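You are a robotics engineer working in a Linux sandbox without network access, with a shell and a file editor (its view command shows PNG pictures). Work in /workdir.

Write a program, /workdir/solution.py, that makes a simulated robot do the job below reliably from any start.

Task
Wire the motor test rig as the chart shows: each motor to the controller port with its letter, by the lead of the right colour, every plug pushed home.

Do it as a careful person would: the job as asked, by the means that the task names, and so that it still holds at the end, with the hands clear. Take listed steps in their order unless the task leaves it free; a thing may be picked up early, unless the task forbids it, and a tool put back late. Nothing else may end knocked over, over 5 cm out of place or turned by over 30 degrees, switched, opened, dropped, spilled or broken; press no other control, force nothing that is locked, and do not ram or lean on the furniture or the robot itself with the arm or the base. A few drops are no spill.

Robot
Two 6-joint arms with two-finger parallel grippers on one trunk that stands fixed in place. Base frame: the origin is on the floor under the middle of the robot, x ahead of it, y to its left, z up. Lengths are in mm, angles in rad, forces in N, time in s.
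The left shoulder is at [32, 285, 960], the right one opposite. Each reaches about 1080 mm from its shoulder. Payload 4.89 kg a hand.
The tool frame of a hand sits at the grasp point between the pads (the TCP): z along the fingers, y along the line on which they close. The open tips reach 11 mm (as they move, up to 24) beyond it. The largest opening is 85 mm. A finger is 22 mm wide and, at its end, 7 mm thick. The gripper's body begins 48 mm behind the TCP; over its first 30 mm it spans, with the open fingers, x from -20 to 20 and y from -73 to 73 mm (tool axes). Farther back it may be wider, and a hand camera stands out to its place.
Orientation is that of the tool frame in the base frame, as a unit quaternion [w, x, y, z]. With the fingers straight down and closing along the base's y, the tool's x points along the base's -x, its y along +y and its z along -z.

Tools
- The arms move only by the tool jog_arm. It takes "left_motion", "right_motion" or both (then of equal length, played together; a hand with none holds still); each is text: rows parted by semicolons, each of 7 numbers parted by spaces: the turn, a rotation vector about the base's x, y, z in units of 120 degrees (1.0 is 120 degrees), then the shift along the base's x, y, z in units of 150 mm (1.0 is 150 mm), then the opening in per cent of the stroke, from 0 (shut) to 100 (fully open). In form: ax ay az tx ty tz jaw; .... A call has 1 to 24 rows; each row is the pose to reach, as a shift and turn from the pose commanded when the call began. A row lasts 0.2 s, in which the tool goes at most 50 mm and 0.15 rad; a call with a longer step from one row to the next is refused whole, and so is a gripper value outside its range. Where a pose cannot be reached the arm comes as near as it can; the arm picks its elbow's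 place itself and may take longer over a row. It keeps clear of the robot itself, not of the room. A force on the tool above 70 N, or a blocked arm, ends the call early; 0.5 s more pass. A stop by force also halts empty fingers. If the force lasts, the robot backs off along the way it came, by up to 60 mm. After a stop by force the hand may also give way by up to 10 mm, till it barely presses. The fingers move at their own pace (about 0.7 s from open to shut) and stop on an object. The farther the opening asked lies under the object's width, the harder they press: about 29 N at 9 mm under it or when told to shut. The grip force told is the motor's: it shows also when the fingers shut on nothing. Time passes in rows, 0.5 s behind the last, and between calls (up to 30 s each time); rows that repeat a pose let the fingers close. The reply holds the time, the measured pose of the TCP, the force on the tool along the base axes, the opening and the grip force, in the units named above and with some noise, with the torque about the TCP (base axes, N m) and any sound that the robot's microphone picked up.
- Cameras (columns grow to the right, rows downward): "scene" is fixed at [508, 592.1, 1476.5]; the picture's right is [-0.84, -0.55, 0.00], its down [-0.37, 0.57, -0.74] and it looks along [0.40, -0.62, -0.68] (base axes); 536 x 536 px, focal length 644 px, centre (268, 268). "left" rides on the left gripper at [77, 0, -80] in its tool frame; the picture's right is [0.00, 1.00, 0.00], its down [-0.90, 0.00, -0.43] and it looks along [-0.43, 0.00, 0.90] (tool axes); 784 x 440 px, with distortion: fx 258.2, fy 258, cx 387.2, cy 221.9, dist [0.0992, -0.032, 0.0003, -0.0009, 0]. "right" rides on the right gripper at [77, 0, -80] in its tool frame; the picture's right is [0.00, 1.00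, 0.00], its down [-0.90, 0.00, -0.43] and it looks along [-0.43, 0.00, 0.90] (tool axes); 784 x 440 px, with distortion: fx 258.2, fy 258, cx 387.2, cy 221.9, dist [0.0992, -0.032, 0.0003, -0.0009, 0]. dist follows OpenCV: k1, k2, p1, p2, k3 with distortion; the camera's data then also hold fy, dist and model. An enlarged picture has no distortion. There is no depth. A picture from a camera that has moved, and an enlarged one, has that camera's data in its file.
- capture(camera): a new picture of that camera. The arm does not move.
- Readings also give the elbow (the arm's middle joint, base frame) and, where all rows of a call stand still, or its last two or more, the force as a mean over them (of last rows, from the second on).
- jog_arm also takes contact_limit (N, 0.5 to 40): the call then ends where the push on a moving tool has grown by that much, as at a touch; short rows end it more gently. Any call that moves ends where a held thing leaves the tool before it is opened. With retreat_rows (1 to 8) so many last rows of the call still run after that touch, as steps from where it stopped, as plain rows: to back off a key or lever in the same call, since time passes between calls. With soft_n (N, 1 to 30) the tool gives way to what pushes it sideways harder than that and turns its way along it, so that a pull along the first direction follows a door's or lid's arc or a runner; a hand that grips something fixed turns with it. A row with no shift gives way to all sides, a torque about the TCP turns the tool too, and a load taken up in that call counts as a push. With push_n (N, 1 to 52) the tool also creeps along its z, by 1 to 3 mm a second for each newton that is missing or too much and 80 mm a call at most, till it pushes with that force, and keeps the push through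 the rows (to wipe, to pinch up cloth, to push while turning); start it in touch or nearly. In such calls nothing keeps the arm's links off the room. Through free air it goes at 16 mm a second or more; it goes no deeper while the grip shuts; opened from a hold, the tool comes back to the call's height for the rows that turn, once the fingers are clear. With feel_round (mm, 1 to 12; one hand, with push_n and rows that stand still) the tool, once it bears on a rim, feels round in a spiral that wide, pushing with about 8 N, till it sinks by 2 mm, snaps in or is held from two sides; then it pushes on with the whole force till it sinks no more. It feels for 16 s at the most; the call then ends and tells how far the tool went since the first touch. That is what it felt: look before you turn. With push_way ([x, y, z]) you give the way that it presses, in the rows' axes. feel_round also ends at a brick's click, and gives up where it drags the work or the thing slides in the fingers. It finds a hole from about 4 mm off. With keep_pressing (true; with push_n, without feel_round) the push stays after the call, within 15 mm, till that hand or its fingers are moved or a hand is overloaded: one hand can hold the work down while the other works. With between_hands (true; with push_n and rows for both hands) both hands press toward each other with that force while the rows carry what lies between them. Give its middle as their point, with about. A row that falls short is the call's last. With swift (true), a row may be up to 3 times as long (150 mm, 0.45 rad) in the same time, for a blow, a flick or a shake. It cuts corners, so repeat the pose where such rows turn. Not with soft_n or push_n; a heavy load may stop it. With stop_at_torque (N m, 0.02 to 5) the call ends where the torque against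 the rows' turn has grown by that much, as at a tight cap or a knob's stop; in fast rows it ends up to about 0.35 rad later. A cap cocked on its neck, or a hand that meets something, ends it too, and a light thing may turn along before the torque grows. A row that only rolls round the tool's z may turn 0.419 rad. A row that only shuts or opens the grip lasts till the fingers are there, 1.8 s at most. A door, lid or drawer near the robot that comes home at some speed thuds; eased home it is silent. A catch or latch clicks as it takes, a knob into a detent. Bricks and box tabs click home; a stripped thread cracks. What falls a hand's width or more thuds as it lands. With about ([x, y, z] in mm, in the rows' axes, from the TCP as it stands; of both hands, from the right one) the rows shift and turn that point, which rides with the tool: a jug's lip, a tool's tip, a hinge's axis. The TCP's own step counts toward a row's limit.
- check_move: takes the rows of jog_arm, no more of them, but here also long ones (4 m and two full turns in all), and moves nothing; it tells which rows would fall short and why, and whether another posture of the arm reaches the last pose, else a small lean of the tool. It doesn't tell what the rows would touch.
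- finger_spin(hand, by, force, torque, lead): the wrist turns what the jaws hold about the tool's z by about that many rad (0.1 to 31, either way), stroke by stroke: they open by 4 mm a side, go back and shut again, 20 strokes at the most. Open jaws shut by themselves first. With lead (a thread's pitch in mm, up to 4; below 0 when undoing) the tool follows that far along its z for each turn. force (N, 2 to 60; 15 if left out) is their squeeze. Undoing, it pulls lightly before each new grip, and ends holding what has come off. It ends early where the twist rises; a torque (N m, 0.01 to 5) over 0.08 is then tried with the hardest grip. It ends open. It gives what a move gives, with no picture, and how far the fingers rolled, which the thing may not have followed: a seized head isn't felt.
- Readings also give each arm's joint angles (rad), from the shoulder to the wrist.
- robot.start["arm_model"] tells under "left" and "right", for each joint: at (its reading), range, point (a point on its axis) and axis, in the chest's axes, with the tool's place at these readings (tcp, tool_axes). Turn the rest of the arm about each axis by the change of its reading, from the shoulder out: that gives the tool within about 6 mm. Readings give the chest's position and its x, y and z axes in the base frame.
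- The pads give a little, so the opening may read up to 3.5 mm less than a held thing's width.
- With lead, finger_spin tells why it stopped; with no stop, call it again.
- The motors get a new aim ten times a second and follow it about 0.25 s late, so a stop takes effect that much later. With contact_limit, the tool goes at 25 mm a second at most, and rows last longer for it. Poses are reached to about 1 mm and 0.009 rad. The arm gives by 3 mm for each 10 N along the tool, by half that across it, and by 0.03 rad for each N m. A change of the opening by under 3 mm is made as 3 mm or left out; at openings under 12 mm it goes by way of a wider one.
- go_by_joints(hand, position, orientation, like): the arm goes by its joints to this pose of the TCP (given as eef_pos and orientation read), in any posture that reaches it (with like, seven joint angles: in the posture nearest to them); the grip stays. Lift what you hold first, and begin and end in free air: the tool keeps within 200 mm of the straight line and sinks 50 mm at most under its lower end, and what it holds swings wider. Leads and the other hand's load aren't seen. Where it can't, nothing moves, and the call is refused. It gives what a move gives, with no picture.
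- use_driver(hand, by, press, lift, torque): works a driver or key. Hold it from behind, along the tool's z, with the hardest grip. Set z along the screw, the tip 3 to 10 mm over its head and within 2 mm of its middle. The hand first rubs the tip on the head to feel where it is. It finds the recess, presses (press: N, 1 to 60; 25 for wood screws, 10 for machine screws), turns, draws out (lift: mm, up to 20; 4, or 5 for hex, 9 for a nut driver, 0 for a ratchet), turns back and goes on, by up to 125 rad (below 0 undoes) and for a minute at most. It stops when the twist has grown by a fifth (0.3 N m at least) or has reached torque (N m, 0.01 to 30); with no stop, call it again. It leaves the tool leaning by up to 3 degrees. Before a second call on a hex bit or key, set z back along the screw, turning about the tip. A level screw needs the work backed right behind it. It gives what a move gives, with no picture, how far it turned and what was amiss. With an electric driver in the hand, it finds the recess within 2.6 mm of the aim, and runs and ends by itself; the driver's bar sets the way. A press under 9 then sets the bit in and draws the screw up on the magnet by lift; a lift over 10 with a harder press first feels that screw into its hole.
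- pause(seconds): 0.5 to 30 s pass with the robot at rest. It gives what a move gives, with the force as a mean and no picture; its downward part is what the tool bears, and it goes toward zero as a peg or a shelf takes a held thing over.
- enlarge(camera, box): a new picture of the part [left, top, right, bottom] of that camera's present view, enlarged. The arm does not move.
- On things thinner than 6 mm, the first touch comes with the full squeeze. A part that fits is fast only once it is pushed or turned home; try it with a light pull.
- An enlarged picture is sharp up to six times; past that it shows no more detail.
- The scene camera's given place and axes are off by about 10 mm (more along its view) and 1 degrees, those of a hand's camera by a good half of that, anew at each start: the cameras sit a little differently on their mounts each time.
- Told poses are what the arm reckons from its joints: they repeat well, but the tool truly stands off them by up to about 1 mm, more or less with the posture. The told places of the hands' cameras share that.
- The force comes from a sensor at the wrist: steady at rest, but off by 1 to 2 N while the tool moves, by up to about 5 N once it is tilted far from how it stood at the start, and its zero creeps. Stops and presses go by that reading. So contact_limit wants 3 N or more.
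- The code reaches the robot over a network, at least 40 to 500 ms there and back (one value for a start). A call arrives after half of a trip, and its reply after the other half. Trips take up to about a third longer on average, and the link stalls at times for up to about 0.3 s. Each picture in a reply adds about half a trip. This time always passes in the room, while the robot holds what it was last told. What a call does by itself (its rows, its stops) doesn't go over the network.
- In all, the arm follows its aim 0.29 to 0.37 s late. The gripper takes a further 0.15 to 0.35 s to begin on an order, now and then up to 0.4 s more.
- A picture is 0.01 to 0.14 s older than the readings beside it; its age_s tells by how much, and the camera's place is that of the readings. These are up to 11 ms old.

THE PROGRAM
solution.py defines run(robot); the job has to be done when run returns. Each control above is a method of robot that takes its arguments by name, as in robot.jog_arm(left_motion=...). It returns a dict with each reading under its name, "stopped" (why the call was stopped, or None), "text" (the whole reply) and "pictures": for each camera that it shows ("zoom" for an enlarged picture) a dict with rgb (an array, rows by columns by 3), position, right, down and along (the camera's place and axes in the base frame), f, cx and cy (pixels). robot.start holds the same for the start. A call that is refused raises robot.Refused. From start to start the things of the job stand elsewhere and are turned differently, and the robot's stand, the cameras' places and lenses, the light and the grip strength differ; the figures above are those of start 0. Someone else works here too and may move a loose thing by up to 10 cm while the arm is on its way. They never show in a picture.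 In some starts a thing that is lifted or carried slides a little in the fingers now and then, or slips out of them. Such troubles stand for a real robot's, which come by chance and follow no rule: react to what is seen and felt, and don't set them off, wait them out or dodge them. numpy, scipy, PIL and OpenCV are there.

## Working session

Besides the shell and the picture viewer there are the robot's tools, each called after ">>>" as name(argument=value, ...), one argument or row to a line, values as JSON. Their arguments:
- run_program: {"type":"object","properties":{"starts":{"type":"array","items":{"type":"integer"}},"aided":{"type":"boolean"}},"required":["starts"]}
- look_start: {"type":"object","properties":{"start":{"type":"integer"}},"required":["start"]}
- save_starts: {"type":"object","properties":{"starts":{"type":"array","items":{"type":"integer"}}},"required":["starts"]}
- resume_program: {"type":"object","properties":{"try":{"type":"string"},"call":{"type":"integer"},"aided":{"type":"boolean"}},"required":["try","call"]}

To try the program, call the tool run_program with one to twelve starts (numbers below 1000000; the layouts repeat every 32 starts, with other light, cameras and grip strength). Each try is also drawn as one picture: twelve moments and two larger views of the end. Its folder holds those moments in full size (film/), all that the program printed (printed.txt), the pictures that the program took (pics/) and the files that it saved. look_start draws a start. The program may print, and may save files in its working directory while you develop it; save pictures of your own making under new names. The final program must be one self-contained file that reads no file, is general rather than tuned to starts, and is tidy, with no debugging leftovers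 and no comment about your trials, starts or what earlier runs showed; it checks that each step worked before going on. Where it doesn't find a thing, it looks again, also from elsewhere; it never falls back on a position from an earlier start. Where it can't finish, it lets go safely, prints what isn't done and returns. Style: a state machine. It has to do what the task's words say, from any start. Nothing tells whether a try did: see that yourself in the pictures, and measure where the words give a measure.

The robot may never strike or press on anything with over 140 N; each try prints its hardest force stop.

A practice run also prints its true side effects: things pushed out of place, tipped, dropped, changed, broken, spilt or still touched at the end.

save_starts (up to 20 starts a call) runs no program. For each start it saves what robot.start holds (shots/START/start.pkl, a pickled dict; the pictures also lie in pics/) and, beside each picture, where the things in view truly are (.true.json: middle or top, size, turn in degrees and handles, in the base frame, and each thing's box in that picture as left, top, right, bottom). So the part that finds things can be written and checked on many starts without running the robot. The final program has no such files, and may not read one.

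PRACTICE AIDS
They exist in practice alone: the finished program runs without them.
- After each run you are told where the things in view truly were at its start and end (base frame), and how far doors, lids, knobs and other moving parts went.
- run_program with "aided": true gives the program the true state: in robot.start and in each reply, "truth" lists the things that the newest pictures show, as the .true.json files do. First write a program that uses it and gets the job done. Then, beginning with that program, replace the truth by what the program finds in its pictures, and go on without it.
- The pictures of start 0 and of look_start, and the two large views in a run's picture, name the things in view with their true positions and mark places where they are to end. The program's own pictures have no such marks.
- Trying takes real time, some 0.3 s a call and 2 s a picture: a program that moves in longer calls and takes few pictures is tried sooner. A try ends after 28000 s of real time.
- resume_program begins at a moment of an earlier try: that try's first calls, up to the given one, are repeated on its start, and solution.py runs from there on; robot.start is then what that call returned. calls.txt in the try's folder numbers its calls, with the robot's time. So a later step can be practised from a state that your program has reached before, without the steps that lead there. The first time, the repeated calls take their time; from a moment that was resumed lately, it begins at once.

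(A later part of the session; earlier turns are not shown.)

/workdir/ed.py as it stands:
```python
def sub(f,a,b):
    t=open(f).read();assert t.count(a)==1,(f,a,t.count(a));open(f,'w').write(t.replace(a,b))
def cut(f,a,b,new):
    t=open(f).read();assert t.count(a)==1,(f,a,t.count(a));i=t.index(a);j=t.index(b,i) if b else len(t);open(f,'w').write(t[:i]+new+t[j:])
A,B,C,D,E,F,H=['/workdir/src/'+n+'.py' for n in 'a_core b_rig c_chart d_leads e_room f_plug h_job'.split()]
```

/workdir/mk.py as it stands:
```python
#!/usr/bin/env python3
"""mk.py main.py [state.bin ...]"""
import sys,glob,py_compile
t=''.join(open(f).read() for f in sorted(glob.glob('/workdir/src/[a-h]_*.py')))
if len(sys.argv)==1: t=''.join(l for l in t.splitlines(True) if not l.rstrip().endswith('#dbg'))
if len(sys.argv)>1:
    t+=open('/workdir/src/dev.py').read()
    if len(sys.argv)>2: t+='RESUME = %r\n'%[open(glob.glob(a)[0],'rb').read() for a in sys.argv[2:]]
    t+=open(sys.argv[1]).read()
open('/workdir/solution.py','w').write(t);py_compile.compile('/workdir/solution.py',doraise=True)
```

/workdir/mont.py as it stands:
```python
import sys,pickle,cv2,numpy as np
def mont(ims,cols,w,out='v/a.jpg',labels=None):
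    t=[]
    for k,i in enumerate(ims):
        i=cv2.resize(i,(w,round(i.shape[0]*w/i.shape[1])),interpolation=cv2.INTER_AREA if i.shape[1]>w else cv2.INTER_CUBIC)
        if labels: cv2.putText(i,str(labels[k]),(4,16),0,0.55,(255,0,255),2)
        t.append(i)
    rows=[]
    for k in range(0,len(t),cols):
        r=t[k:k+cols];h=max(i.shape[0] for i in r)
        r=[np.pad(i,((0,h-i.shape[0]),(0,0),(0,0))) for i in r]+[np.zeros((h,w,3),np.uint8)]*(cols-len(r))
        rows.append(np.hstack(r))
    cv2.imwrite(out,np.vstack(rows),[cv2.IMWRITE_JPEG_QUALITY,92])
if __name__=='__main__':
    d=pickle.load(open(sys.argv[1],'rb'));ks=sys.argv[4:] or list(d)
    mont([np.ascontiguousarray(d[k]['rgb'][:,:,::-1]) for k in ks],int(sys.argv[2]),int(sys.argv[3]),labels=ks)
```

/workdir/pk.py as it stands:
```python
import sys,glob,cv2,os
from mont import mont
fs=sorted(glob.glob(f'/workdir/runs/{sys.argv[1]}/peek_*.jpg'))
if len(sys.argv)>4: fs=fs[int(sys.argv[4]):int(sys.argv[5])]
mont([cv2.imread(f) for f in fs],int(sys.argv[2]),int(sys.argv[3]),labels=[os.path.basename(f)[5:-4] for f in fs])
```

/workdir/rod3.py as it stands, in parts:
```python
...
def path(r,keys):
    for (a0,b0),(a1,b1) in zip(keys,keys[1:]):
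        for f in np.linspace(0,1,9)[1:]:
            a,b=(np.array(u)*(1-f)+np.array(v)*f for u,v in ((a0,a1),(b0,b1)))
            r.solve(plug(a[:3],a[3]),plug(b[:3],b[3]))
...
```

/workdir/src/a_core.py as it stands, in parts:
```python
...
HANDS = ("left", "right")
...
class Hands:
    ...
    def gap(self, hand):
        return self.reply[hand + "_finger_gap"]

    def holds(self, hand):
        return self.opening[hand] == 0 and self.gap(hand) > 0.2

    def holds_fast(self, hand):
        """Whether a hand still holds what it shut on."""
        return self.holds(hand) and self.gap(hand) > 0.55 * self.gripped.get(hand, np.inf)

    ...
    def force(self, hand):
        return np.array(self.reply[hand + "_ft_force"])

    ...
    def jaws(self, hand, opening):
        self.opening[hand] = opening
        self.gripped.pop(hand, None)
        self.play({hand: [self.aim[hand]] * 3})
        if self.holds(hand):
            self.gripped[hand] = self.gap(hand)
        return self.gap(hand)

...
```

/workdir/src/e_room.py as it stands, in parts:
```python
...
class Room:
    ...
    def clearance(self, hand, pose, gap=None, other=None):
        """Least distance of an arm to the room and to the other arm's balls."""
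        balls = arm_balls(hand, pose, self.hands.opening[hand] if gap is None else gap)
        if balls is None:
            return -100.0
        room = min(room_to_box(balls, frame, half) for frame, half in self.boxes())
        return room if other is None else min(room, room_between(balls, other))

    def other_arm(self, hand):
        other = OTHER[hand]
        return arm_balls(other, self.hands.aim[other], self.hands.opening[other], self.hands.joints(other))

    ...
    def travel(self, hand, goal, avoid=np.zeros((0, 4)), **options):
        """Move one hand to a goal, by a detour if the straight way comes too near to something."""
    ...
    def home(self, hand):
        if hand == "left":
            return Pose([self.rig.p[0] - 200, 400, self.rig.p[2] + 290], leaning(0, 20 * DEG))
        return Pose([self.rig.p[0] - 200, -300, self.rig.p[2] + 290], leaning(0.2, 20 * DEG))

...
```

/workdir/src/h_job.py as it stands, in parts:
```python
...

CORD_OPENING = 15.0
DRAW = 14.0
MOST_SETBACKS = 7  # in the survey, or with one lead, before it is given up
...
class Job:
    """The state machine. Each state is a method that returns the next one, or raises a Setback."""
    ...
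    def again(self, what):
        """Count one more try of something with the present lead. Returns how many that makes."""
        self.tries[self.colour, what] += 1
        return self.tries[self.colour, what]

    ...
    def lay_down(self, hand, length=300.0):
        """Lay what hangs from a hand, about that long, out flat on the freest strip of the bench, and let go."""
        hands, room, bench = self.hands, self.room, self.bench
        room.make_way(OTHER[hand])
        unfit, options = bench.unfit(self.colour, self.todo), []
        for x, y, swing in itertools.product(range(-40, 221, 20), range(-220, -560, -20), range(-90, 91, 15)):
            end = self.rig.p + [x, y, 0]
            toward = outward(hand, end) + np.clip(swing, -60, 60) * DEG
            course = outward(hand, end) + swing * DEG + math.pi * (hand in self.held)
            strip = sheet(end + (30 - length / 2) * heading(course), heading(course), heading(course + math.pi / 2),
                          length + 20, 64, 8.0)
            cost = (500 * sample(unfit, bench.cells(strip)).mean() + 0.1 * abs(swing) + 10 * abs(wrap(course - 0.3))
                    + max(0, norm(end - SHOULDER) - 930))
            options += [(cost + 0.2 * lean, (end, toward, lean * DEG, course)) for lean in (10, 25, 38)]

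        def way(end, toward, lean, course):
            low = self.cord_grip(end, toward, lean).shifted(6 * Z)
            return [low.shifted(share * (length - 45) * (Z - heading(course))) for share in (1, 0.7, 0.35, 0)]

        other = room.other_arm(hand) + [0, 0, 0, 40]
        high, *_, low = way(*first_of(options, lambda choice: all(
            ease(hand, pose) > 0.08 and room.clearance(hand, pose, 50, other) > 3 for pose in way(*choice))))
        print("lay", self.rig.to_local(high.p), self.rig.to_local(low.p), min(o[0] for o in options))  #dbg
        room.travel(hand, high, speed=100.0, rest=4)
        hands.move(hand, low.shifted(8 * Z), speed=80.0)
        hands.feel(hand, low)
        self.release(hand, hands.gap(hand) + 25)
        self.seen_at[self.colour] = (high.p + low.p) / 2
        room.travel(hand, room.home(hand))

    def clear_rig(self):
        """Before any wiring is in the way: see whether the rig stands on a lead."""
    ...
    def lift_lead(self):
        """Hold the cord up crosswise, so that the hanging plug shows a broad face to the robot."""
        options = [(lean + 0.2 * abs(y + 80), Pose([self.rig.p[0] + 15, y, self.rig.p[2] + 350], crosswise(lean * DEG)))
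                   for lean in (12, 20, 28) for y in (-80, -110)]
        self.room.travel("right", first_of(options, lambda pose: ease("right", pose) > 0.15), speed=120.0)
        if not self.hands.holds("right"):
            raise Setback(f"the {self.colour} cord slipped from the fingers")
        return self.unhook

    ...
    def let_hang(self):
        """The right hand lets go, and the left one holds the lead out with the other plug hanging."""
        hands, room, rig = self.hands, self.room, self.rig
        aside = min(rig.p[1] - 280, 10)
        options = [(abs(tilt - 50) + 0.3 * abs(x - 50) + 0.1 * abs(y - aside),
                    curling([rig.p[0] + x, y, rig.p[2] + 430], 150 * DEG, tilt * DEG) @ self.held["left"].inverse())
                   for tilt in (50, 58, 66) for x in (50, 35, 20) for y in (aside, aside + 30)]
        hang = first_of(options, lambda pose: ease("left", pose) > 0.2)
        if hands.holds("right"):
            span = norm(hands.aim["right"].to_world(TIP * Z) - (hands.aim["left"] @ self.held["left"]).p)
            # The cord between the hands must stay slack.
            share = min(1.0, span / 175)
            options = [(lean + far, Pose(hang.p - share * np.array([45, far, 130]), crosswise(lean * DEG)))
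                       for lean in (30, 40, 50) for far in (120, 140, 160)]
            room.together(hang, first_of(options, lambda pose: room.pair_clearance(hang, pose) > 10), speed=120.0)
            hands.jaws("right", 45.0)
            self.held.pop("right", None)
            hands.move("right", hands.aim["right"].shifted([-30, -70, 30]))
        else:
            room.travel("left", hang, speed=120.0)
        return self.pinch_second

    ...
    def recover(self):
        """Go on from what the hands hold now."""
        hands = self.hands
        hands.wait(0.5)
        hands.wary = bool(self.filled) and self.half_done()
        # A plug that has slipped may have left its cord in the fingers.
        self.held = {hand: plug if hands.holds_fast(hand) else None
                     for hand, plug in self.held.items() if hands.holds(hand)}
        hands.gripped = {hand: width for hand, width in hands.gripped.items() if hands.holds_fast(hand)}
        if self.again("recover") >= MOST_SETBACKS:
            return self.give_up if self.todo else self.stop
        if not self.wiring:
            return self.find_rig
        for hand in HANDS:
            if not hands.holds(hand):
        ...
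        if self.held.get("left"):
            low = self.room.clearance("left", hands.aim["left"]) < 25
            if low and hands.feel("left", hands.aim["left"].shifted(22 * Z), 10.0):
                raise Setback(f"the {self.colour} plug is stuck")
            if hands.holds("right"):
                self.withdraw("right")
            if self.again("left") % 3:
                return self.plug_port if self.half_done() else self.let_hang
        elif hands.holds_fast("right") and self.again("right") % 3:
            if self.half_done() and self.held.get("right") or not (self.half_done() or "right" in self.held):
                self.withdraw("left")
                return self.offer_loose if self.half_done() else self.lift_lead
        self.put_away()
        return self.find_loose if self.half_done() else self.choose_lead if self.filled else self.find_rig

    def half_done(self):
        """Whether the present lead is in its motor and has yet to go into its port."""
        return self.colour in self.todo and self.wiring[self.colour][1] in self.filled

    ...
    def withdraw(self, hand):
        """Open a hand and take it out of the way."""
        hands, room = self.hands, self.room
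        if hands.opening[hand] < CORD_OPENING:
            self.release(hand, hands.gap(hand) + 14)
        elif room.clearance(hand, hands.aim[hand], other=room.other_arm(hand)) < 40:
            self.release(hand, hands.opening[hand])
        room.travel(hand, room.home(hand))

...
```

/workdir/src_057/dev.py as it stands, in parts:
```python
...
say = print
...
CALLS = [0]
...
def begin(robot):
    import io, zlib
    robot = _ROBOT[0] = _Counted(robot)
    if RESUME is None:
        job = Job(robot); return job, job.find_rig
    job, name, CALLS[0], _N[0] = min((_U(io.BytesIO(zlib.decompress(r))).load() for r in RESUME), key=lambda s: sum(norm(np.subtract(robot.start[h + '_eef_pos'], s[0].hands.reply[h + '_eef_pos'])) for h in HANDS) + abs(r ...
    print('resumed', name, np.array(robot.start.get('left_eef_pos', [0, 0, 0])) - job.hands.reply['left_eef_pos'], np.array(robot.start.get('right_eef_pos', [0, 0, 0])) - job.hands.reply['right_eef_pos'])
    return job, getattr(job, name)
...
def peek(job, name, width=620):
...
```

View /workdir/v/a.jpg

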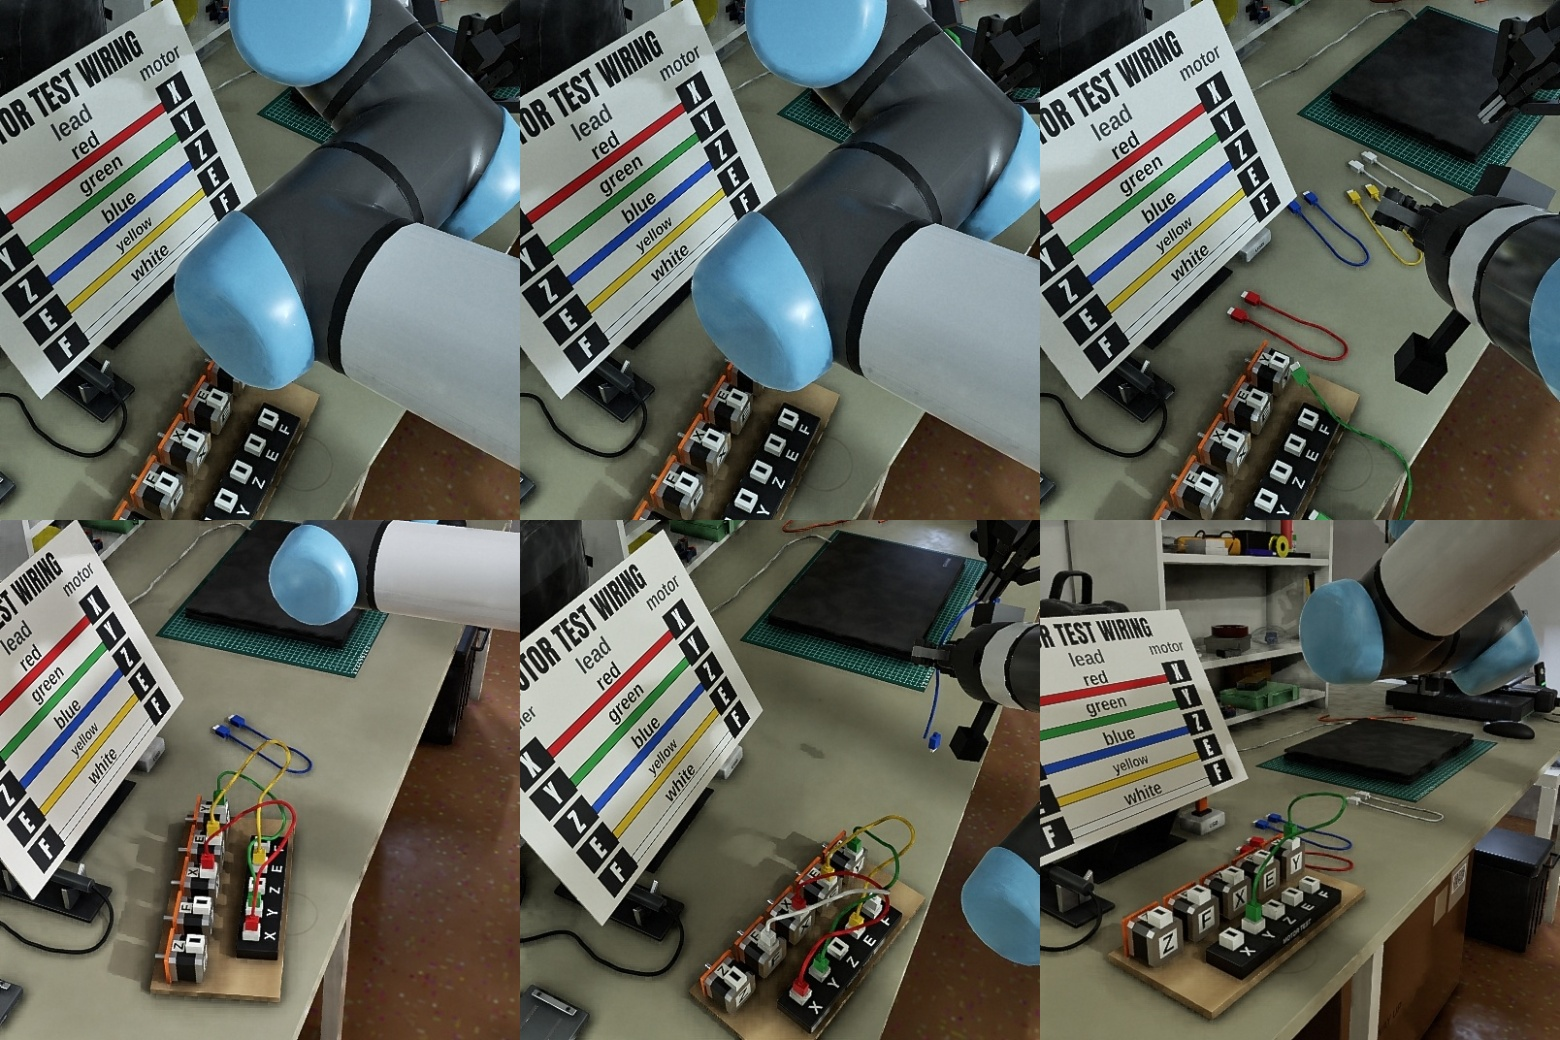

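```bash
cd /workdir && for f in runs/0[3-5]*/moves.txt; do grep -A3 "slipped" $f | grep -E "let_hang.* left|move<release<withdraw left" | awk -v f=$(echo $f|cut -d/ -f2) '{match($0,/F \[[^]]*\] gap [0-9.]*/); printf "%s %s %s %s\n", f,$1,substr($4,1,22),substr($0,RSTART,RLENGTH)}'; done | tail -50
```

```text
054_start48 #139 go<together<let_hang<s F [-3.5 -0.5  0.2] gap 0.0
054_start48 #139 go<together<let_hang<s F [-0.1 -0.4  0.4] gap 2.1
054_start48 #143 go<move<release<withdr F [-3.7 -1.1  0.4] gap 14.1
055_start38 #258 go<move<release<withdr F [-0.2  0.2 -0.6] gap 14.1
055_start39 #260 go<together<let_hang<s F [-0.2 -0.2 -0.1] gap 15.0
055_start54 #671 go<move<release<withdr F [ 0.7  1.2 -0.2] gap 14.1
055_start55 #293 go<move<release<withdr F [ 0.4 -0.7 -2.5] gap 14.1
055_start57 #80 go<move<release<withdr F [0.5 1.3 3.4] gap 14.0
055_start57 #808 go<move<release<withdr F [1.5 1.6 4. ] gap 14.0
055_start58 #382 go<move<release<withdr F [-1.   1.7  1.4] gap 14.1
055_start62 #173 go<move<release<withdr F [-0.5  0.2  1.1] gap 14.0
055_start62 #697 go<move<release<withdr F [3.5 0.1 1.4] gap 14.0
056_start74 #227 go<together<let_hang<s F [-1.4 -3.   0.8] gap 15.1
056_start85 #371 go<together<let_hang<s F [0.1 0.6 1.3] gap 15.2
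057_start70 #389 go<together<let_hang<s F [-2.6 -2.   1.5] gap 14.7
058_start114 #52 go<together<let_hang<s F [ 0.5  6.3 -0.3] gap 15.1
058_start118 #54 go<together<let_hang<s F [ 2.8  3.1 -0.6] gap 2.6
058_start118 #54 go<together<let_hang<s F [ 1.2 -1.5  1. ] gap 2.9
058_start118 #59 go<move<release<withdr F [ 3.   2.8 -0.5] gap 16.3
058_start130 #143 go<together<let_hang<s F [ 0.6  2.6 -1.7] gap 1.9
058_start130 #143 go<together<let_hang<s F [ 0.  -0.4 -0.4] gap 2.4
058_start130 #147 go<move<release<withdr F [ 0.1  2.4 -1.6] gap 16.1
059_start123 #322 go<together<let_hang<s F [-1.8 -4.3 -4.1] gap 2.9
059_start123 #322 go<together<let_hang<s F [0.2 2.5 2.4] gap 3.2
059_start123 #326 go<move<release<withdr F [-1.6 -3.7 -1.4] gap 16.6
059_start123 #347 go<together<let_hang<s F [-1.7 -2.5 -1.2] gap 0.0
059_start123 #347 go<together<let_hang<s F [-0.1  0.1  0.6] gap 3.2
059_start123 #351 go<move<release<withdr F [-1.2 -2.4 -0.9] gap 14.1
059_start133 #111 go<together<let_hang<s F [-0.3  2.4 -2.7] gap 0.0
059_start133 #111 go<together<let_hang<s F [0.7 0.4 0.6] gap 1.9
059_start133 #116 go<move<release<withdr F [ 0.3  2.1 -2.5] gap 13.9
059_start136 #148 go<together<let_hang<s F [ 0.9  0.9 -1.6] gap 2.9
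059_start136 #148 go<together<let_hang<s F [0.  0.4 1.1] gap 3.2
059_start136 #152 go<move<release<withdr F [ 0.5  0.9 -0.2] gap 17.3
059_start136 #173 go<together<let_hang<s F [ 0.6  0.6 -1. ] gap 2.9
059_start136 #173 go<together<let_hang<s F [-0.4  0.1  0.5] gap 3.2
059_start136 #177 go<move<release<withdr F [ 0.5 -1.3 -3.2] gap 17.3
059_start136 #457 go<together<let_hang<s F [ 0.9  0.2 -0.3] gap 2.9
059_start136 #457 go<together<let_hang<s F [-0.2  0.3 -0.7] gap 2.9
059_start136 #461 go<move<release<withdr F [ 0.6 -0.1 -0.2] gap 16.7
059_start175 #468 go<together<let_hang<s F [-1.4  0.3 -1.7] gap 0.0
059_start175 #468 go<together<let_hang<s F [0.9 0.2 0.5] gap 2.5
059_start175 #472 go<move<release<withdr F [-1.2  0.1 -1.6] gap 14.0
```

```bash
cd /workdir && cp -r src src_059 && cat > /tmp/e4.py <<'E'
import sys; sys.path.insert(0,'/workdir')
from ed import *
sub(H,'''        hands.wary = bool(self.filled) and self.half_done()
        # A plug that has slipped may have left its cord in the fingers.
''','''        hands.wary = any(hands.holds(hand) for hand in HANDS) or self.half_done()
        slipped = any(not hands.holds_fast(hand) for hand in self.held)
        # A plug that has slipped may have left its cord in the fingers.
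''')
sub(H,'''        elif hands.holds_fast("right") and self.again("right") % 3:
''','''        elif hands.holds_fast("right") and (slipped or self.again("right") % 3):
''')
sub(H,'''        """Hold the cord up crosswise, so that the hanging plug shows a broad face to the robot."""
''','''        """Hold the cord up crosswise, so that the hanging plug shows a broad face to the robot."""
        self.hands.wary = False
''')
sub(H,'''        hands, room, rig = self.hands, self.room, self.rig
        aside = min(''','''        hands, room, rig = self.hands, self.room, self.rig
        hands.wary = False
        aside = min(''')
cut(H,'''        if hands.opening[hand] < CORD_OPENING:
            self.release(hand, hands.gap(hand) + 14)
''','''        room.travel(hand, room.home(hand))

    def set_down''','''        here, other = hands.aim[hand], room.other_arm(hand)
        if hands.opening[hand] < CORD_OPENING:
            # Where there is room the fingers open so wide that no plug can jam between them.
            roomy = room.clearance(hand, here, WIDE_OPENING) > 60 and room.clearance(hand, here, WIDE_OPENING, other) > 0
            self.release(hand, WIDE_OPENING if roomy else hands.gap(hand) + 14)
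        elif room.clearance(hand, here, other=other) < 40:
            self.release(hand, hands.opening[hand])
''')
sub(H,'CORD_OPENING = 15.0\n','CORD_OPENING, WIDE_OPENING = 15.0, 60.0\n')
E
python3 /tmp/e4.py; cat > src/t60.py <<'E'

def run(robot):
    job, state = begin(robot)
    hands = job.hands
    def pic(tag):
        for h in HANDS:
            cv2.imwrite('peek_%03d_%s_%s.jpg' % (CALLS[0], tag, h), robot.capture(camera=h)['pictures'][h]['rgb'][:, :, ::-1])
    pic('before')
    rel = Job.release
    def release(self, hand, gap):
        hands.jaws(hand, gap); pic('opened'); rel(self, hand, gap); pic('backed'); say('released', hand, gap, hands.force('left'), hands.force('right'))
    Job.release = release
    for n in range(6):
        try:
            state = state()
            break
        except Setback as e:
            say('SB', e); pic('sb'); state = job.recover
    say('next', state.__name__, hands.gap('left'), hands.gap('right'))
    peek(job, 'end')
E
ls runs/059_start136/state_1[47]*; ./mk.py src/t60.py runs/059_start136/state_174_recover.bin; grep -nE "^ *17[2-6]" runs/059_start136/calls.txt | cut -c1-140
```

```text
runs/059_start136/state_147_let_hang.bin
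runs/059_start136/state_149_recover.bin
runs/059_start136/state_172_let_hang.bin
runs/059_start136/state_174_recover.bin
runs/059_start136/state_179_recover.bin
172:172 298.6 s jog_arm
173:173 302.8 s jog_arm
174:174 302.9 s enlarge
175:175 304.0 s pause
176:176 305.7 s jog_arm
```

>>> resume_program(
  try="059_start136",
  call=174,
)

```text
start 136: the program ran to its end; ended at 330 s after 12 calls; force stops 0; side effects: mr green lead is still touched; picture: runs/060_start136/film.png
truly, at the start (base frame, mm): red lead middle [787.0, 115.0, 752.0]; red plug middle [875.0, 143.0, 755.0], turned 39.0 degrees; red plug middle [879.0, 110.0, 755.0], turned 11.0 degrees; green lead middle [752.0, -4.0, 752.0]; green plug middle [838.0, 32.0, 755.0], turned 5.0 degrees; green plug middle [845.0, -2.0, 755.0], turned 18.0 degrees; blue lead middle [850.0, -64.0, 752.0]; blue plug middle [942.0, -77.0, 755.0], turned -18.0 degrees; blue plug middle [931.0, -109.0, 755.0], turned -15.0 degrees; yellow lead middle [787.0, -125.0, 752.0]; yellow plug middle [876.0, -154.0, 755.0], turned -25.0 degrees; yellow plug middle [860.0, -184.0, 755.0], turned -30.0 degrees; white lead middle [820.0, -222.0, 752.0]; white plug middle [913.0, -219.0, 755.0], turned -15.0 degrees; white plug middle [908.0, -252.0, 755.0], turned -2.0 degrees; motor test rig middle [715.0, 235.0, 784.0], turned -80.0 degrees
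truly, at the end (base frame, mm): red lead middle [788.0, 115.0, 752.0]; red plug middle [877.0, 144.0, 755.0], turned 71.0 degrees; red plug middle [880.0, 110.0, 755.0], turned 59.0 degrees; green lead middle [700.0, -67.0, 950.0]; green plug middle [694.0, -1.0, 816.0], turned 21.0 degrees; green plug middle [672.0, -143.0, 1025.0], turned -17.0 degrees; blue lead middle [850.0, -64.0, 752.0]; blue plug middle [942.0, -77.0, 755.0], turned -18.0 degrees; blue plug middle [931.0, -109.0, 755.0], turned -15.0 degrees; yellow lead middle [787.0, -125.0, 752.0]; yellow plug middle [876.0, -154.0, 755.0], turned -25.0 degrees; yellow plug middle [860.0, -184.0, 755.0], turned -30.0 degrees; white lead middle [820.0, -222.0, 752.0]; white plug middle [913.0, -219.0, 755.0], turned -15.0 degrees; white plug middle [908.0, -252.0, 755.0], turned -2.0 degrees; motor test rig middle [719.0, 307.0, 783.0], turned -80.0 degrees
truly, parts that move: laptop lid turns from 0 (shut) to 115 (open) degrees: -0 at the start, -0 to -0 on the way, -0 at the end
released left 60.0 [ 0.8  0.7 -0.4] [-0.3  0.1  0.1]
next lift_lead 60.4 3.2
```

```bash
cd /workdir && python3 pk.py 060_start136 2 784 && cut -c1-200 runs/060_start136/moves.txt
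```

```text
#176 306.6 rt367 jaws<release<withdraw<recover left 3 [ 717.9   27.5 1195.6] [ 717.9   27.4 1195.5] F [ 1.   0.7 -1. ] gap 60.4   
#177 308.1 rt372 jaws<release<release<withdraw left 3 [ 717.9   27.5 1195.6] [ 717.9   27.4 1195.5] F [ 0.7  0.4 -0.8] gap 60.4   
#178 311.7 rt380 feel<back_out<release<release left 14 [ 706.8   88.  1229. ] [ 707.1   88.2 1228.7] F [ 0.8  0.7 -0.4] gap 60.4 {'contact_limit': 4.0}  
#179 329.8 rt416 go<move<travel<withdraw left 20 [ 482.8  400.  1038.2] [ 482.5  400.5 1038.7] F [ 0.4 -0.5  0.3] gap 60.4 {'contact_limit': 8.0}  
```

View /workdir/v/a.jpg

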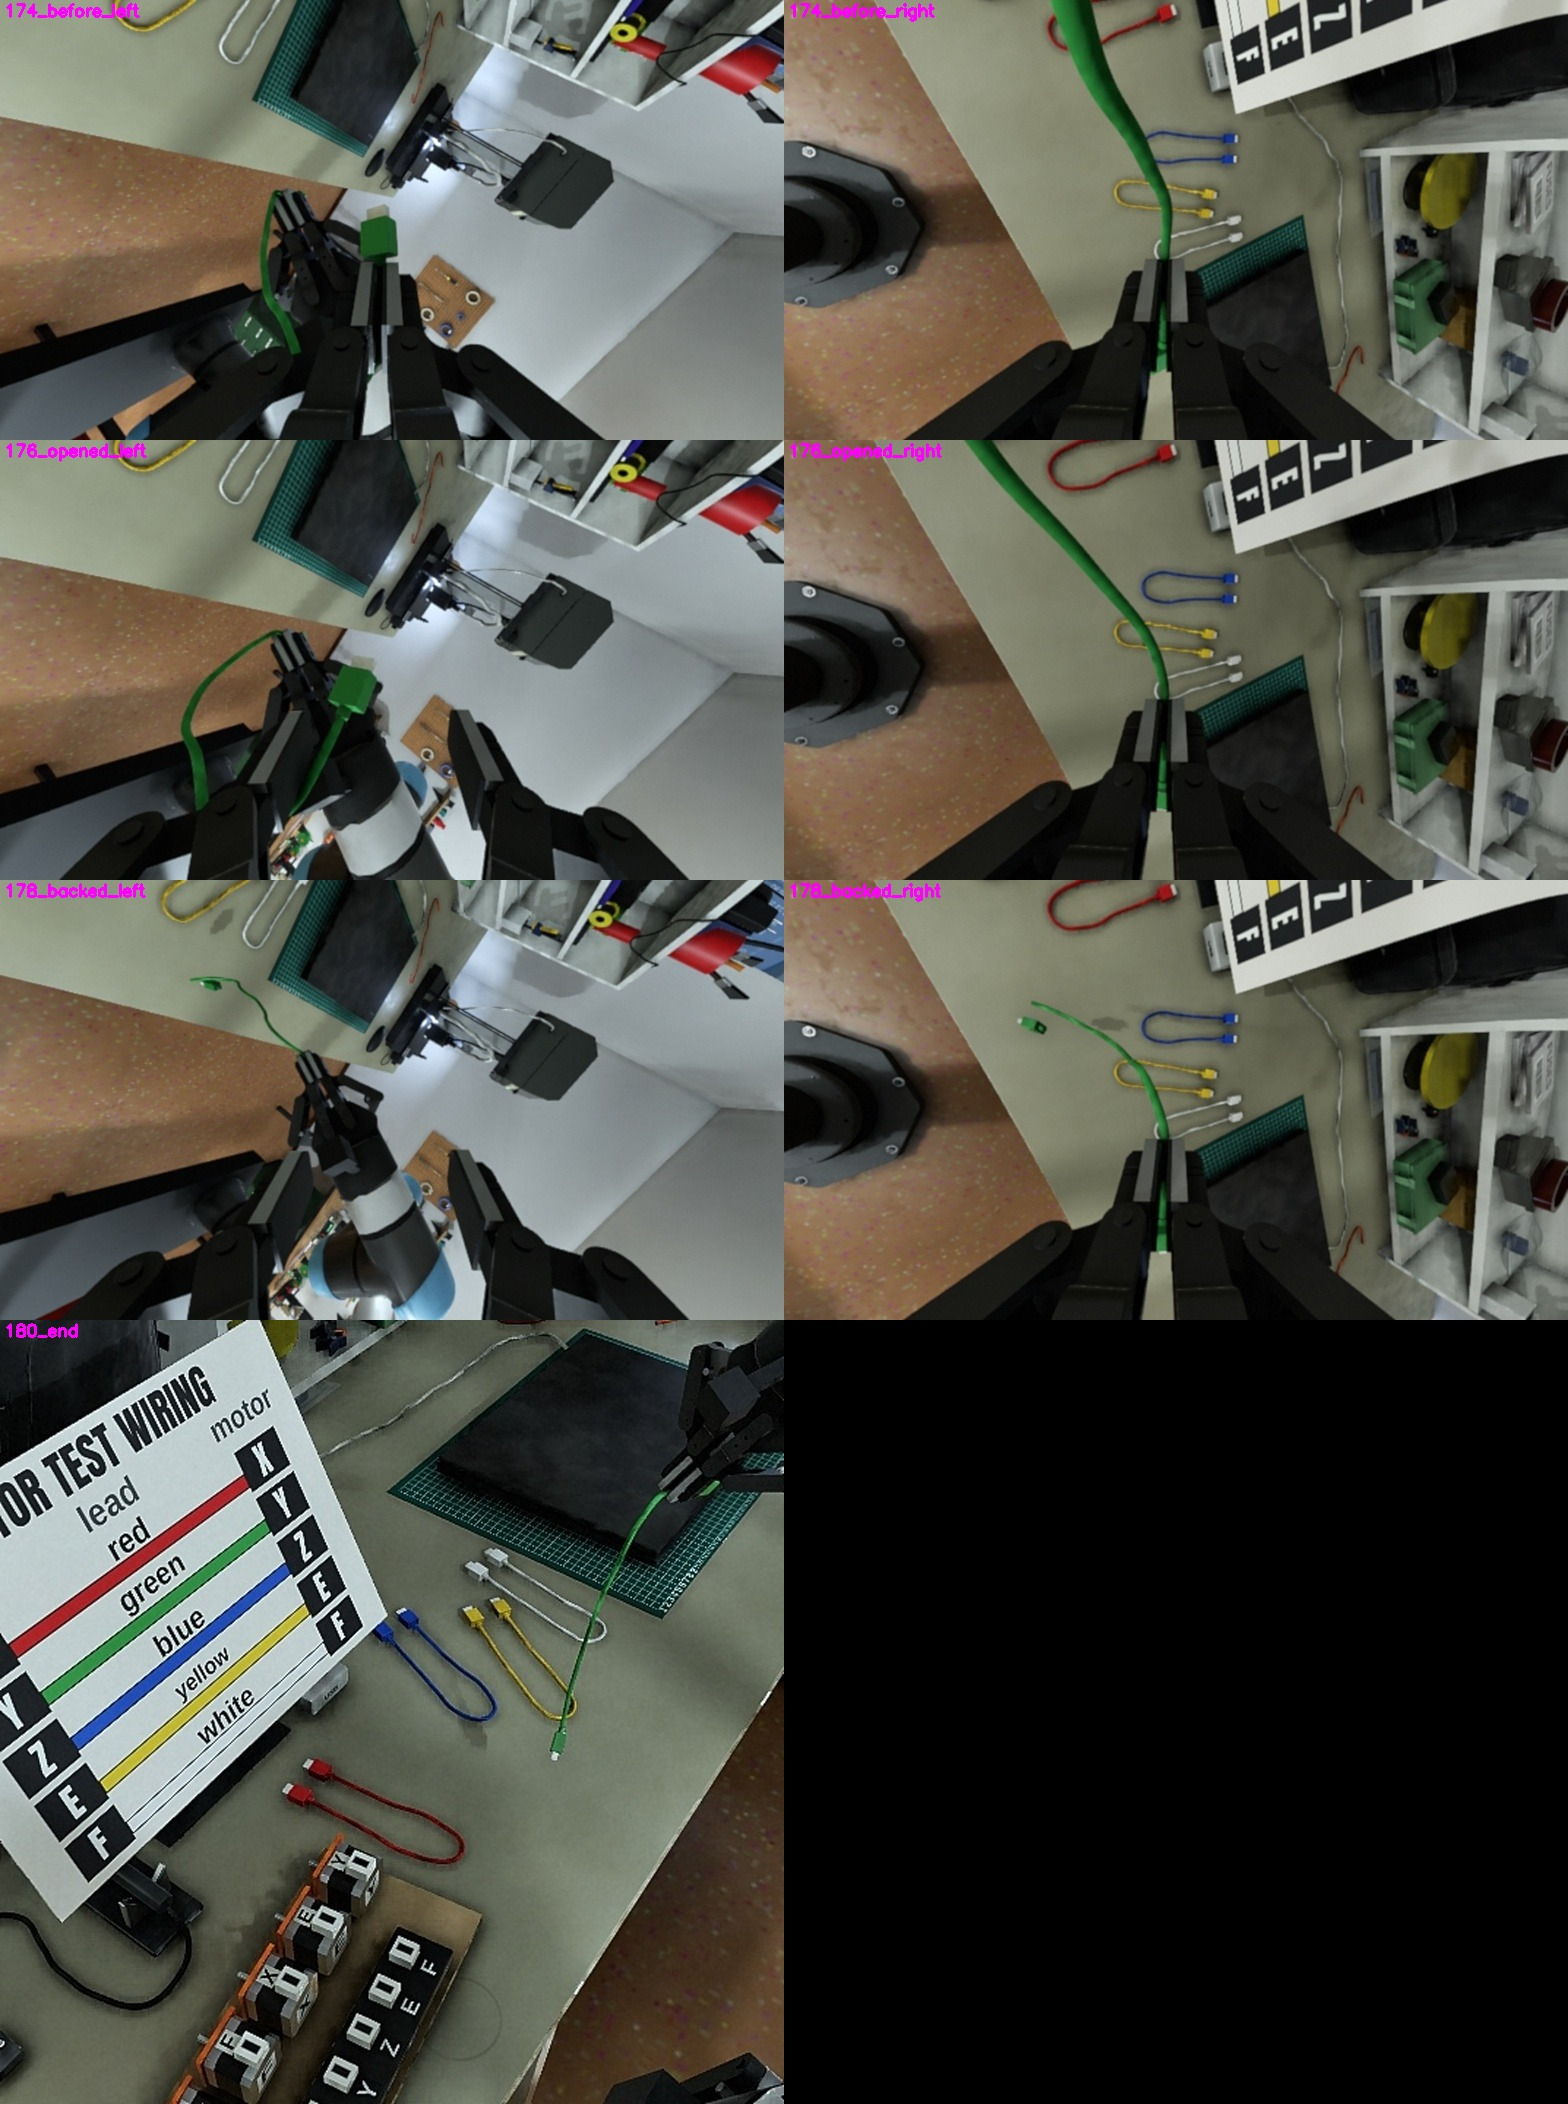

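```bash
cd /workdir && ls runs/058_start118/state_*recover* runs/058_start130/state_*recover* runs/059_start123/state_*recover* runs/058_start114/state_*recover* runs/059_start133/state_*recover*; ./mk.py src/t60.py runs/058_start118/state_055_recover.bin runs/058_start130/state_144_recover.bin runs/059_start123/state_323_recover.bin runs/058_start114/state_053_recover.bin runs/059_start133/state_112_recover.bin
```

```text
runs/058_start114/state_054_recover.bin
runs/058_start118/state_056_recover.bin
runs/058_start130/state_144_recover.bin
runs/059_start123/state_323_recover.bin
runs/059_start123/state_348_recover.bin
runs/059_start133/state_113_recover.bin
runs/059_start133/state_317_recover.binTraceback (most recent call last):
  File "/workdir/./mk.py", line 8, in <module>
    if len(sys.argv)>2: t+='RESUME = %r\n'%[open(glob.glob(a)[0],'rb').read() for a in sys.argv[2:]]
                                                 ~~~~~~~~~~~~^^^
IndexError: list index out of range
```

>>> resume_program(
  try="058_start118",
  call=55,
)

```text
start 118: the program ran to its end; ended at 125 s after 12 calls; force stops 0; side effects: mr green lead is still touched; picture: runs/061_start118/film.png
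truly, at the start (base frame, mm): red lead middle [761.0, 46.0, 752.0]; red plug middle [833.0, 105.0, 755.0], turned 30.0 degrees; red plug middle [849.0, 75.0, 755.0], turned 43.0 degrees; green lead middle [867.0, -11.0, 752.0]; green plug middle [937.0, 51.0, 755.0], turned 23.0 degrees; green plug middle [955.0, 22.0, 755.0], turned 43.0 degrees; blue lead middle [885.0, -80.0, 753.0]; blue plug middle [965.0, -69.0, 755.0], turned 140.0 degrees; blue plug middle [977.0, -101.0, 755.0], turned 9.0 degrees; yellow lead middle [802.0, -108.0, 752.0]; yellow plug middle [895.0, -97.0, 755.0], turned 35.0 degrees; yellow plug middle [892.0, -131.0, 755.0], turned -2.0 degrees; white lead middle [814.0, -200.0, 752.0]; white plug middle [903.0, -171.0, 755.0], turned 1.0 degrees; white plug middle [907.0, -205.0, 755.0], turned 14.0 degrees; motor test rig middle [807.0, 320.0, 783.0], turned -89.0 degrees
truly, at the end (base frame, mm): red lead middle [761.0, 46.0, 752.0]; red plug middle [833.0, 105.0, 755.0], turned 30.0 degrees; red plug middle [849.0, 75.0, 755.0], turned 43.0 degrees; green lead middle [766.0, -88.0, 1025.0]; green plug middle [736.0, -189.0, 1040.0], turned -16.0 degrees; green plug middle [765.0, -90.0, 893.0], turned -17.0 degrees; blue lead middle [885.0, -80.0, 753.0]; blue plug middle [965.0, -69.0, 755.0], turned -131.0 degrees; blue plug middle [977.0, -101.0, 755.0], turned -93.0 degrees; yellow lead middle [802.0, -108.0, 752.0]; yellow plug middle [895.0, -97.0, 755.0], turned 22.0 degrees; yellow plug middle [892.0, -131.0, 755.0], turned -2.0 degrees; white lead middle [814.0, -200.0, 752.0]; white plug middle [903.0, -171.0, 755.0], turned 1.0 degrees; white plug middle [907.0, -205.0, 755.0], turned 14.0 degrees; motor test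 rig middle [807.0, 320.0, 783.0], turned -89.0 degrees
released left 60.0 [ 2.6  2.6 -0.7] [ 1.4 -1.1  0.5]
next lift_lead 60.5 2.9
```

>>> resume_program(
  try="058_start130",
  call=144,
)

```text
start 130: the program ran to its end; ended at 294 s after 12 calls; force stops 0; side effects: mr yellow lead is still touched; picture: runs/062_start130/film.png
truly, at the start (base frame, mm): red lead middle [747.0, 29.0, 752.0]; red plug middle [832.0, 65.0, 755.0], turned 14.0 degrees; red plug middle [840.0, 32.0, 755.0], turned 27.0 degrees; green lead middle [609.0, -76.0, 752.0]; green plug middle [691.0, -30.0, 755.0], turned 8.0 degrees; green plug middle [702.0, -62.0, 755.0], turned -16.0 degrees; blue lead middle [782.0, -42.0, 752.0]; blue plug middle [874.0, -27.0, 755.0], turned -5.0 degrees; blue plug middle [873.0, -61.0, 755.0], turned -26.0 degrees; yellow lead middle [841.0, -80.0, 752.0]; yellow plug middle [937.0, -77.0, 755.0], turned -26.0 degrees; yellow plug middle [920.0, -107.0, 755.0], turned -84.0 degrees; white lead middle [712.0, -229.0, 752.0]; white plug middle [804.0, -212.0, 755.0], turned -7.0 degrees; white plug middle [804.0, -246.0, 755.0], turned 6.0 degrees; motor test rig middle [706.0, 215.0, 783.0], turned -91.0 degrees
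truly, at the end (base frame, mm): red lead middle [747.0, 29.0, 752.0]; red plug middle [832.0, 65.0, 755.0], turned 14.0 degrees; red plug middle [840.0, 32.0, 755.0], turned 27.0 degrees; green lead middle [667.0, 163.0, 874.0]; green plug middle [727.0, 101.0, 823.0], turned 88.0 degrees; green plug middle [670.0, 252.0, 798.0], turned 89.0 degrees; blue lead middle [782.0, -42.0, 752.0]; blue plug middle [874.0, -27.0, 755.0], turned -5.0 degrees; blue plug middle [873.0, -61.0, 755.0], turned -17.0 degrees; yellow lead middle [649.0, -182.0, 1025.0]; yellow plug middle [638.0, -166.0, 918.0], turned 53.0 degrees; yellow plug middle [613.0, -244.0, 982.0], turned 81.0 degrees; white lead middle [712.0, -229.0, 752.0]; white plug middle [804.0, -212.0, 755.0], turned -7.0 degrees; white plug middle [804.0, -246.0, 755.0], turned 6.0 degrees; motor test rig middle [706.0, 215.0, 783.0], turned -91.0 degrees
released left 60.0 [ 0.4  2.3 -1.1] [-0.1 -0.4 -0.5]
next lift_lead 60.7 1.7
```

>>> resume_program(
  try="058_start114",
  call=53,
)

```text
start 114: the program crashed; ended at 130 s after 12 calls; force stops 0; side effects: mr green lead out is still touched; mr green lead is still touched; picture: runs/063_start114/film.png
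truly, at the start (base frame, mm): red lead middle [712.0, 39.0, 752.0]; red plug middle [794.0, 82.0, 755.0], turned 16.0 degrees; red plug middle [804.0, 50.0, 755.0], turned 0.0 degrees; green lead middle [877.0, -35.0, 752.0]; green plug middle [966.0, -7.0, 755.0], turned 0.0 degrees; green plug middle [970.0, -40.0, 755.0], turned 13.0 degrees; blue lead middle [920.0, -142.0, 752.0]; blue plug middle [995.0, -112.0, 755.0], turned 65.0 degrees; blue plug middle [1015.0, -140.0, 755.0], turned 29.0 degrees; yellow lead middle [771.0, -168.0, 752.0]; yellow plug middle [864.0, -165.0, 755.0], turned 13.0 degrees; yellow plug middle [859.0, -198.0, 755.0], turned -9.0 degrees; white lead middle [840.0, -223.0, 752.0]; white plug middle [934.0, -220.0, 755.0], turned -11.0 degrees; white plug middle [928.0, -253.0, 755.0], turned -9.0 degrees; motor test rig middle [826.0, 279.0, 783.0], turned -100.0 degrees
truly, at the end (base frame, mm): red lead middle [712.0, 39.0, 752.0]; red plug middle [794.0, 82.0, 755.0], turned 16.0 degrees; red plug middle [804.0, 50.0, 755.0], turned 0.0 degrees; green lead middle [719.0, -34.0, 993.0]; green plug middle [790.0, -21.0, 1040.0], turned 113.0 degrees; green plug middle [726.0, -36.0, 849.0], turned 105.0 degrees; blue lead middle [920.0, -142.0, 752.0]; blue plug middle [995.0, -112.0, 755.0], turned 65.0 degrees; blue plug middle [1015.0, -140.0, 755.0], turned 29.0 degrees; yellow lead middle [771.0, -168.0, 752.0]; yellow plug middle [864.0, -165.0, 755.0], turned 13.0 degrees; yellow plug middle [859.0, -198.0, 755.0], turned -9.0 degrees; white lead middle [840.0, -223.0, 752.0]; white plug middle [934.0, -220.0, 755.0], turned -11.0 degrees; white plug middle [928.0, -253.0, 755.0], turned -9.0 degrees; usb stick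 middle [1050.0, 30.0, 803.0], turned -90.0 degrees
released right 60.0 [ 0.6  6.3 -0.3] [-0.3  0.7 -0.3]
Traceback (most recent call last):
  File "solution.py", line 2350, in run
    state = state()
  File "solution.py", line 2071, in recover
    self.put_away()
    ~~~~~~~~~~~~~^^
  File "solution.py", line 2168, in put_away
    self.lay_down(hand)
    ~~~~~~~~~~~~~^^^^^^
  File "solution.py", line 1496, in lay_down
    unfit, options = bench.unfit(self.colour, self.todo), []
                     ^^^^^^^^^^^
AttributeError: 'NoneType' object has no attribute 'unfit'
```

```bash
cd /workdir && grep -n -A22 "SETBACK" runs/058_start130/log.txt | cut -c1-150 | head -40; awk -F'[# ]' '$2>=142 && $2<=156' runs/058_start130/moves.txt | cut -c1-170; python3 - <<'E'
import cv2,glob,numpy as np
fs=sorted(glob.glob('runs/062_start130/peek*'))
ims=[cv2.resize(cv2.imread(f),(700,393)) for f in fs if 'before' in f or 'backed' in f]
cv2.imwrite('v/a.jpg',np.vstack([np.hstack(ims[:2]),np.hstack(ims[2:])]))
E
```

```text
58:SETBACK yellow ['let_hang', 'together', 'go', 'play', 'check_hold'] Setback('something slipped in the left fingers')
59--- recover yellow call 144 pic 38 t 265.2
60--- lift_lead yellow call 148 pic 38 t 273.4
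61--- unhook yellow call 149 pic 38 t 275.4
62--- take_first yellow call 153 pic 40 t 282.2
63-plug fit 1.4078557423391014 (array([0.64, 0.77]), array([ 0.09,  0.16,  0.01, -0.17]))
64-plug p=[-11.84 -34.45  16.84] tilt=23.4 nose=[-0.34  0.21 -0.92] wide_az=-36.3
65-swing (15, array([-50,   0,   0]))
66-plug fit 1.4006221053527876 (array([0.67, 0.68]), array([-0.01, -0.19, -0.12,  0.14]))
67-plug p=[ 0.13 -0.14 -0.53] tilt=23.4 nose=[-0.38  0.11 -0.92] wide_az=-23.1
68-close fit [0.67 0.68 0.82] [-0.21  0.34  0.13] [0.47 0.33 0.2 ]
69-gap 15.1
70--- let_hang yellow call 173 pic 45 t 319.6
71--- pinch_second yellow call 177 pic 45 t 327.2
72-plug fit 1.4998855623529073 (array([0.81, 0.71]), array([-0.29,  0.53, -0.2 , -0.65]))
73-plug p=[  1.71 -49.96   5.74] tilt=17.4 nose=[ 0.03  0.3  -0.95] wide_az=-65.7
74-close fit [0.82 0.72 0.71] [ 1.04 -0.26 -1.18] [-1.81 -0.94 -1.65]
75-gap 14.9
76--- plug_motor yellow call 189 pic 48 t 351.2
77-rig [-0.77 -0.46  0.  ] 0.03515329869061075 [4 8 9]
78-slide 1.3567211826722112
79-pushed 12 {} [-0.42 -0.04  6.63] [-1.   2.1 14.2] []
80-pushed 22 {} [-0.32 -0.05  6.56] [-2.3  1.7 20.9] []
#142 262.4 rt429 jaws<grasp_plug<take_hanging<take_first left 3 [683.5 -82.2 932.1] [683.5 -82.  932.3] F [ 0.2  0.9 -0.4] gap 15.1   
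#143 265.2 rt436 go<together<let_hang<steps left 10 [ 653.7  -64.4 1064.3] [ 653.4  -63.9 1065. ] F [ 0.6  2.6 -1.7] gap 1.9  something slipped in the left fingers 
#143 265.2 rt436 go<together<let_hang<steps right 10 [ 631.4 -173.3 1089.4] [ 631.6 -173.7 1089.1] F [ 0.  -0.4 -0.4] gap 2.4  something slipped in the left fingers 
#146 268.4 rt444 jaws<release<withdraw<recover left 3 [ 653.3  -64.  1064.8] [ 653.3  -64.  1064.8] F [ 0.2  2.4 -1.2] gap 16.1   
#147 270.2 rt448 go<move<release<withdraw left 5 [ 625.1   -9.7 1098.8] [ 625.    -9.8 1098.5] F [ 0.1  2.4 -1.6] gap 16.1   
#148 273.4 rt455 go<move<travel<withdraw left 12 [ 468.8  400.  1038.4] [ 468.6  399.4 1038.2] F [-1.3 -1.7  0.9] gap 16.1   
#149 275.4 rt459 go<move<travel<lift_lead right 6 [ 683.8  -80.  1098.4] [ 683.4  -79.7 1098.4] F [-0.5 -0.2 -0.3] gap 1.9   
#150 278.8 rt465 go<move<travel<look_from left 13 [ 535.1  -11.1 1057.4] [ 534.7  -11.9 1056.5] F [-1.4 -1.3  1.2] gap 60.5   
#152 282.2 rt473 go<move<travel<look_from left 12 [ 641.9  116.2 1057.4] [ 642.4  116.2 1057.4] F [ 1.3  0.9 -0.6] gap 60.5   
#154 284.5 rt479 go<move<take_hanging<take_first right 5 [ 683.8  -80.  1105.4] [ 683.5  -79.6 1105.6] F [-0.3 -0.4 -0.4] gap 1.9   
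#155 286.3 rt482 go<move<take_hanging<take_first right 5 [ 683.8  -80.  1112.4] [ 683.4  -79.5 1112.9] F [-0.2 -0.6 -0.6] gap 1.9   
#156 288.1 rt486 go<move<travel<look_from left 5 [ 661.4   52.1 1073.8] [ 661.5   52.  1073.5] F [ 1.3  0.8 -0.5] gap 60.5   
```

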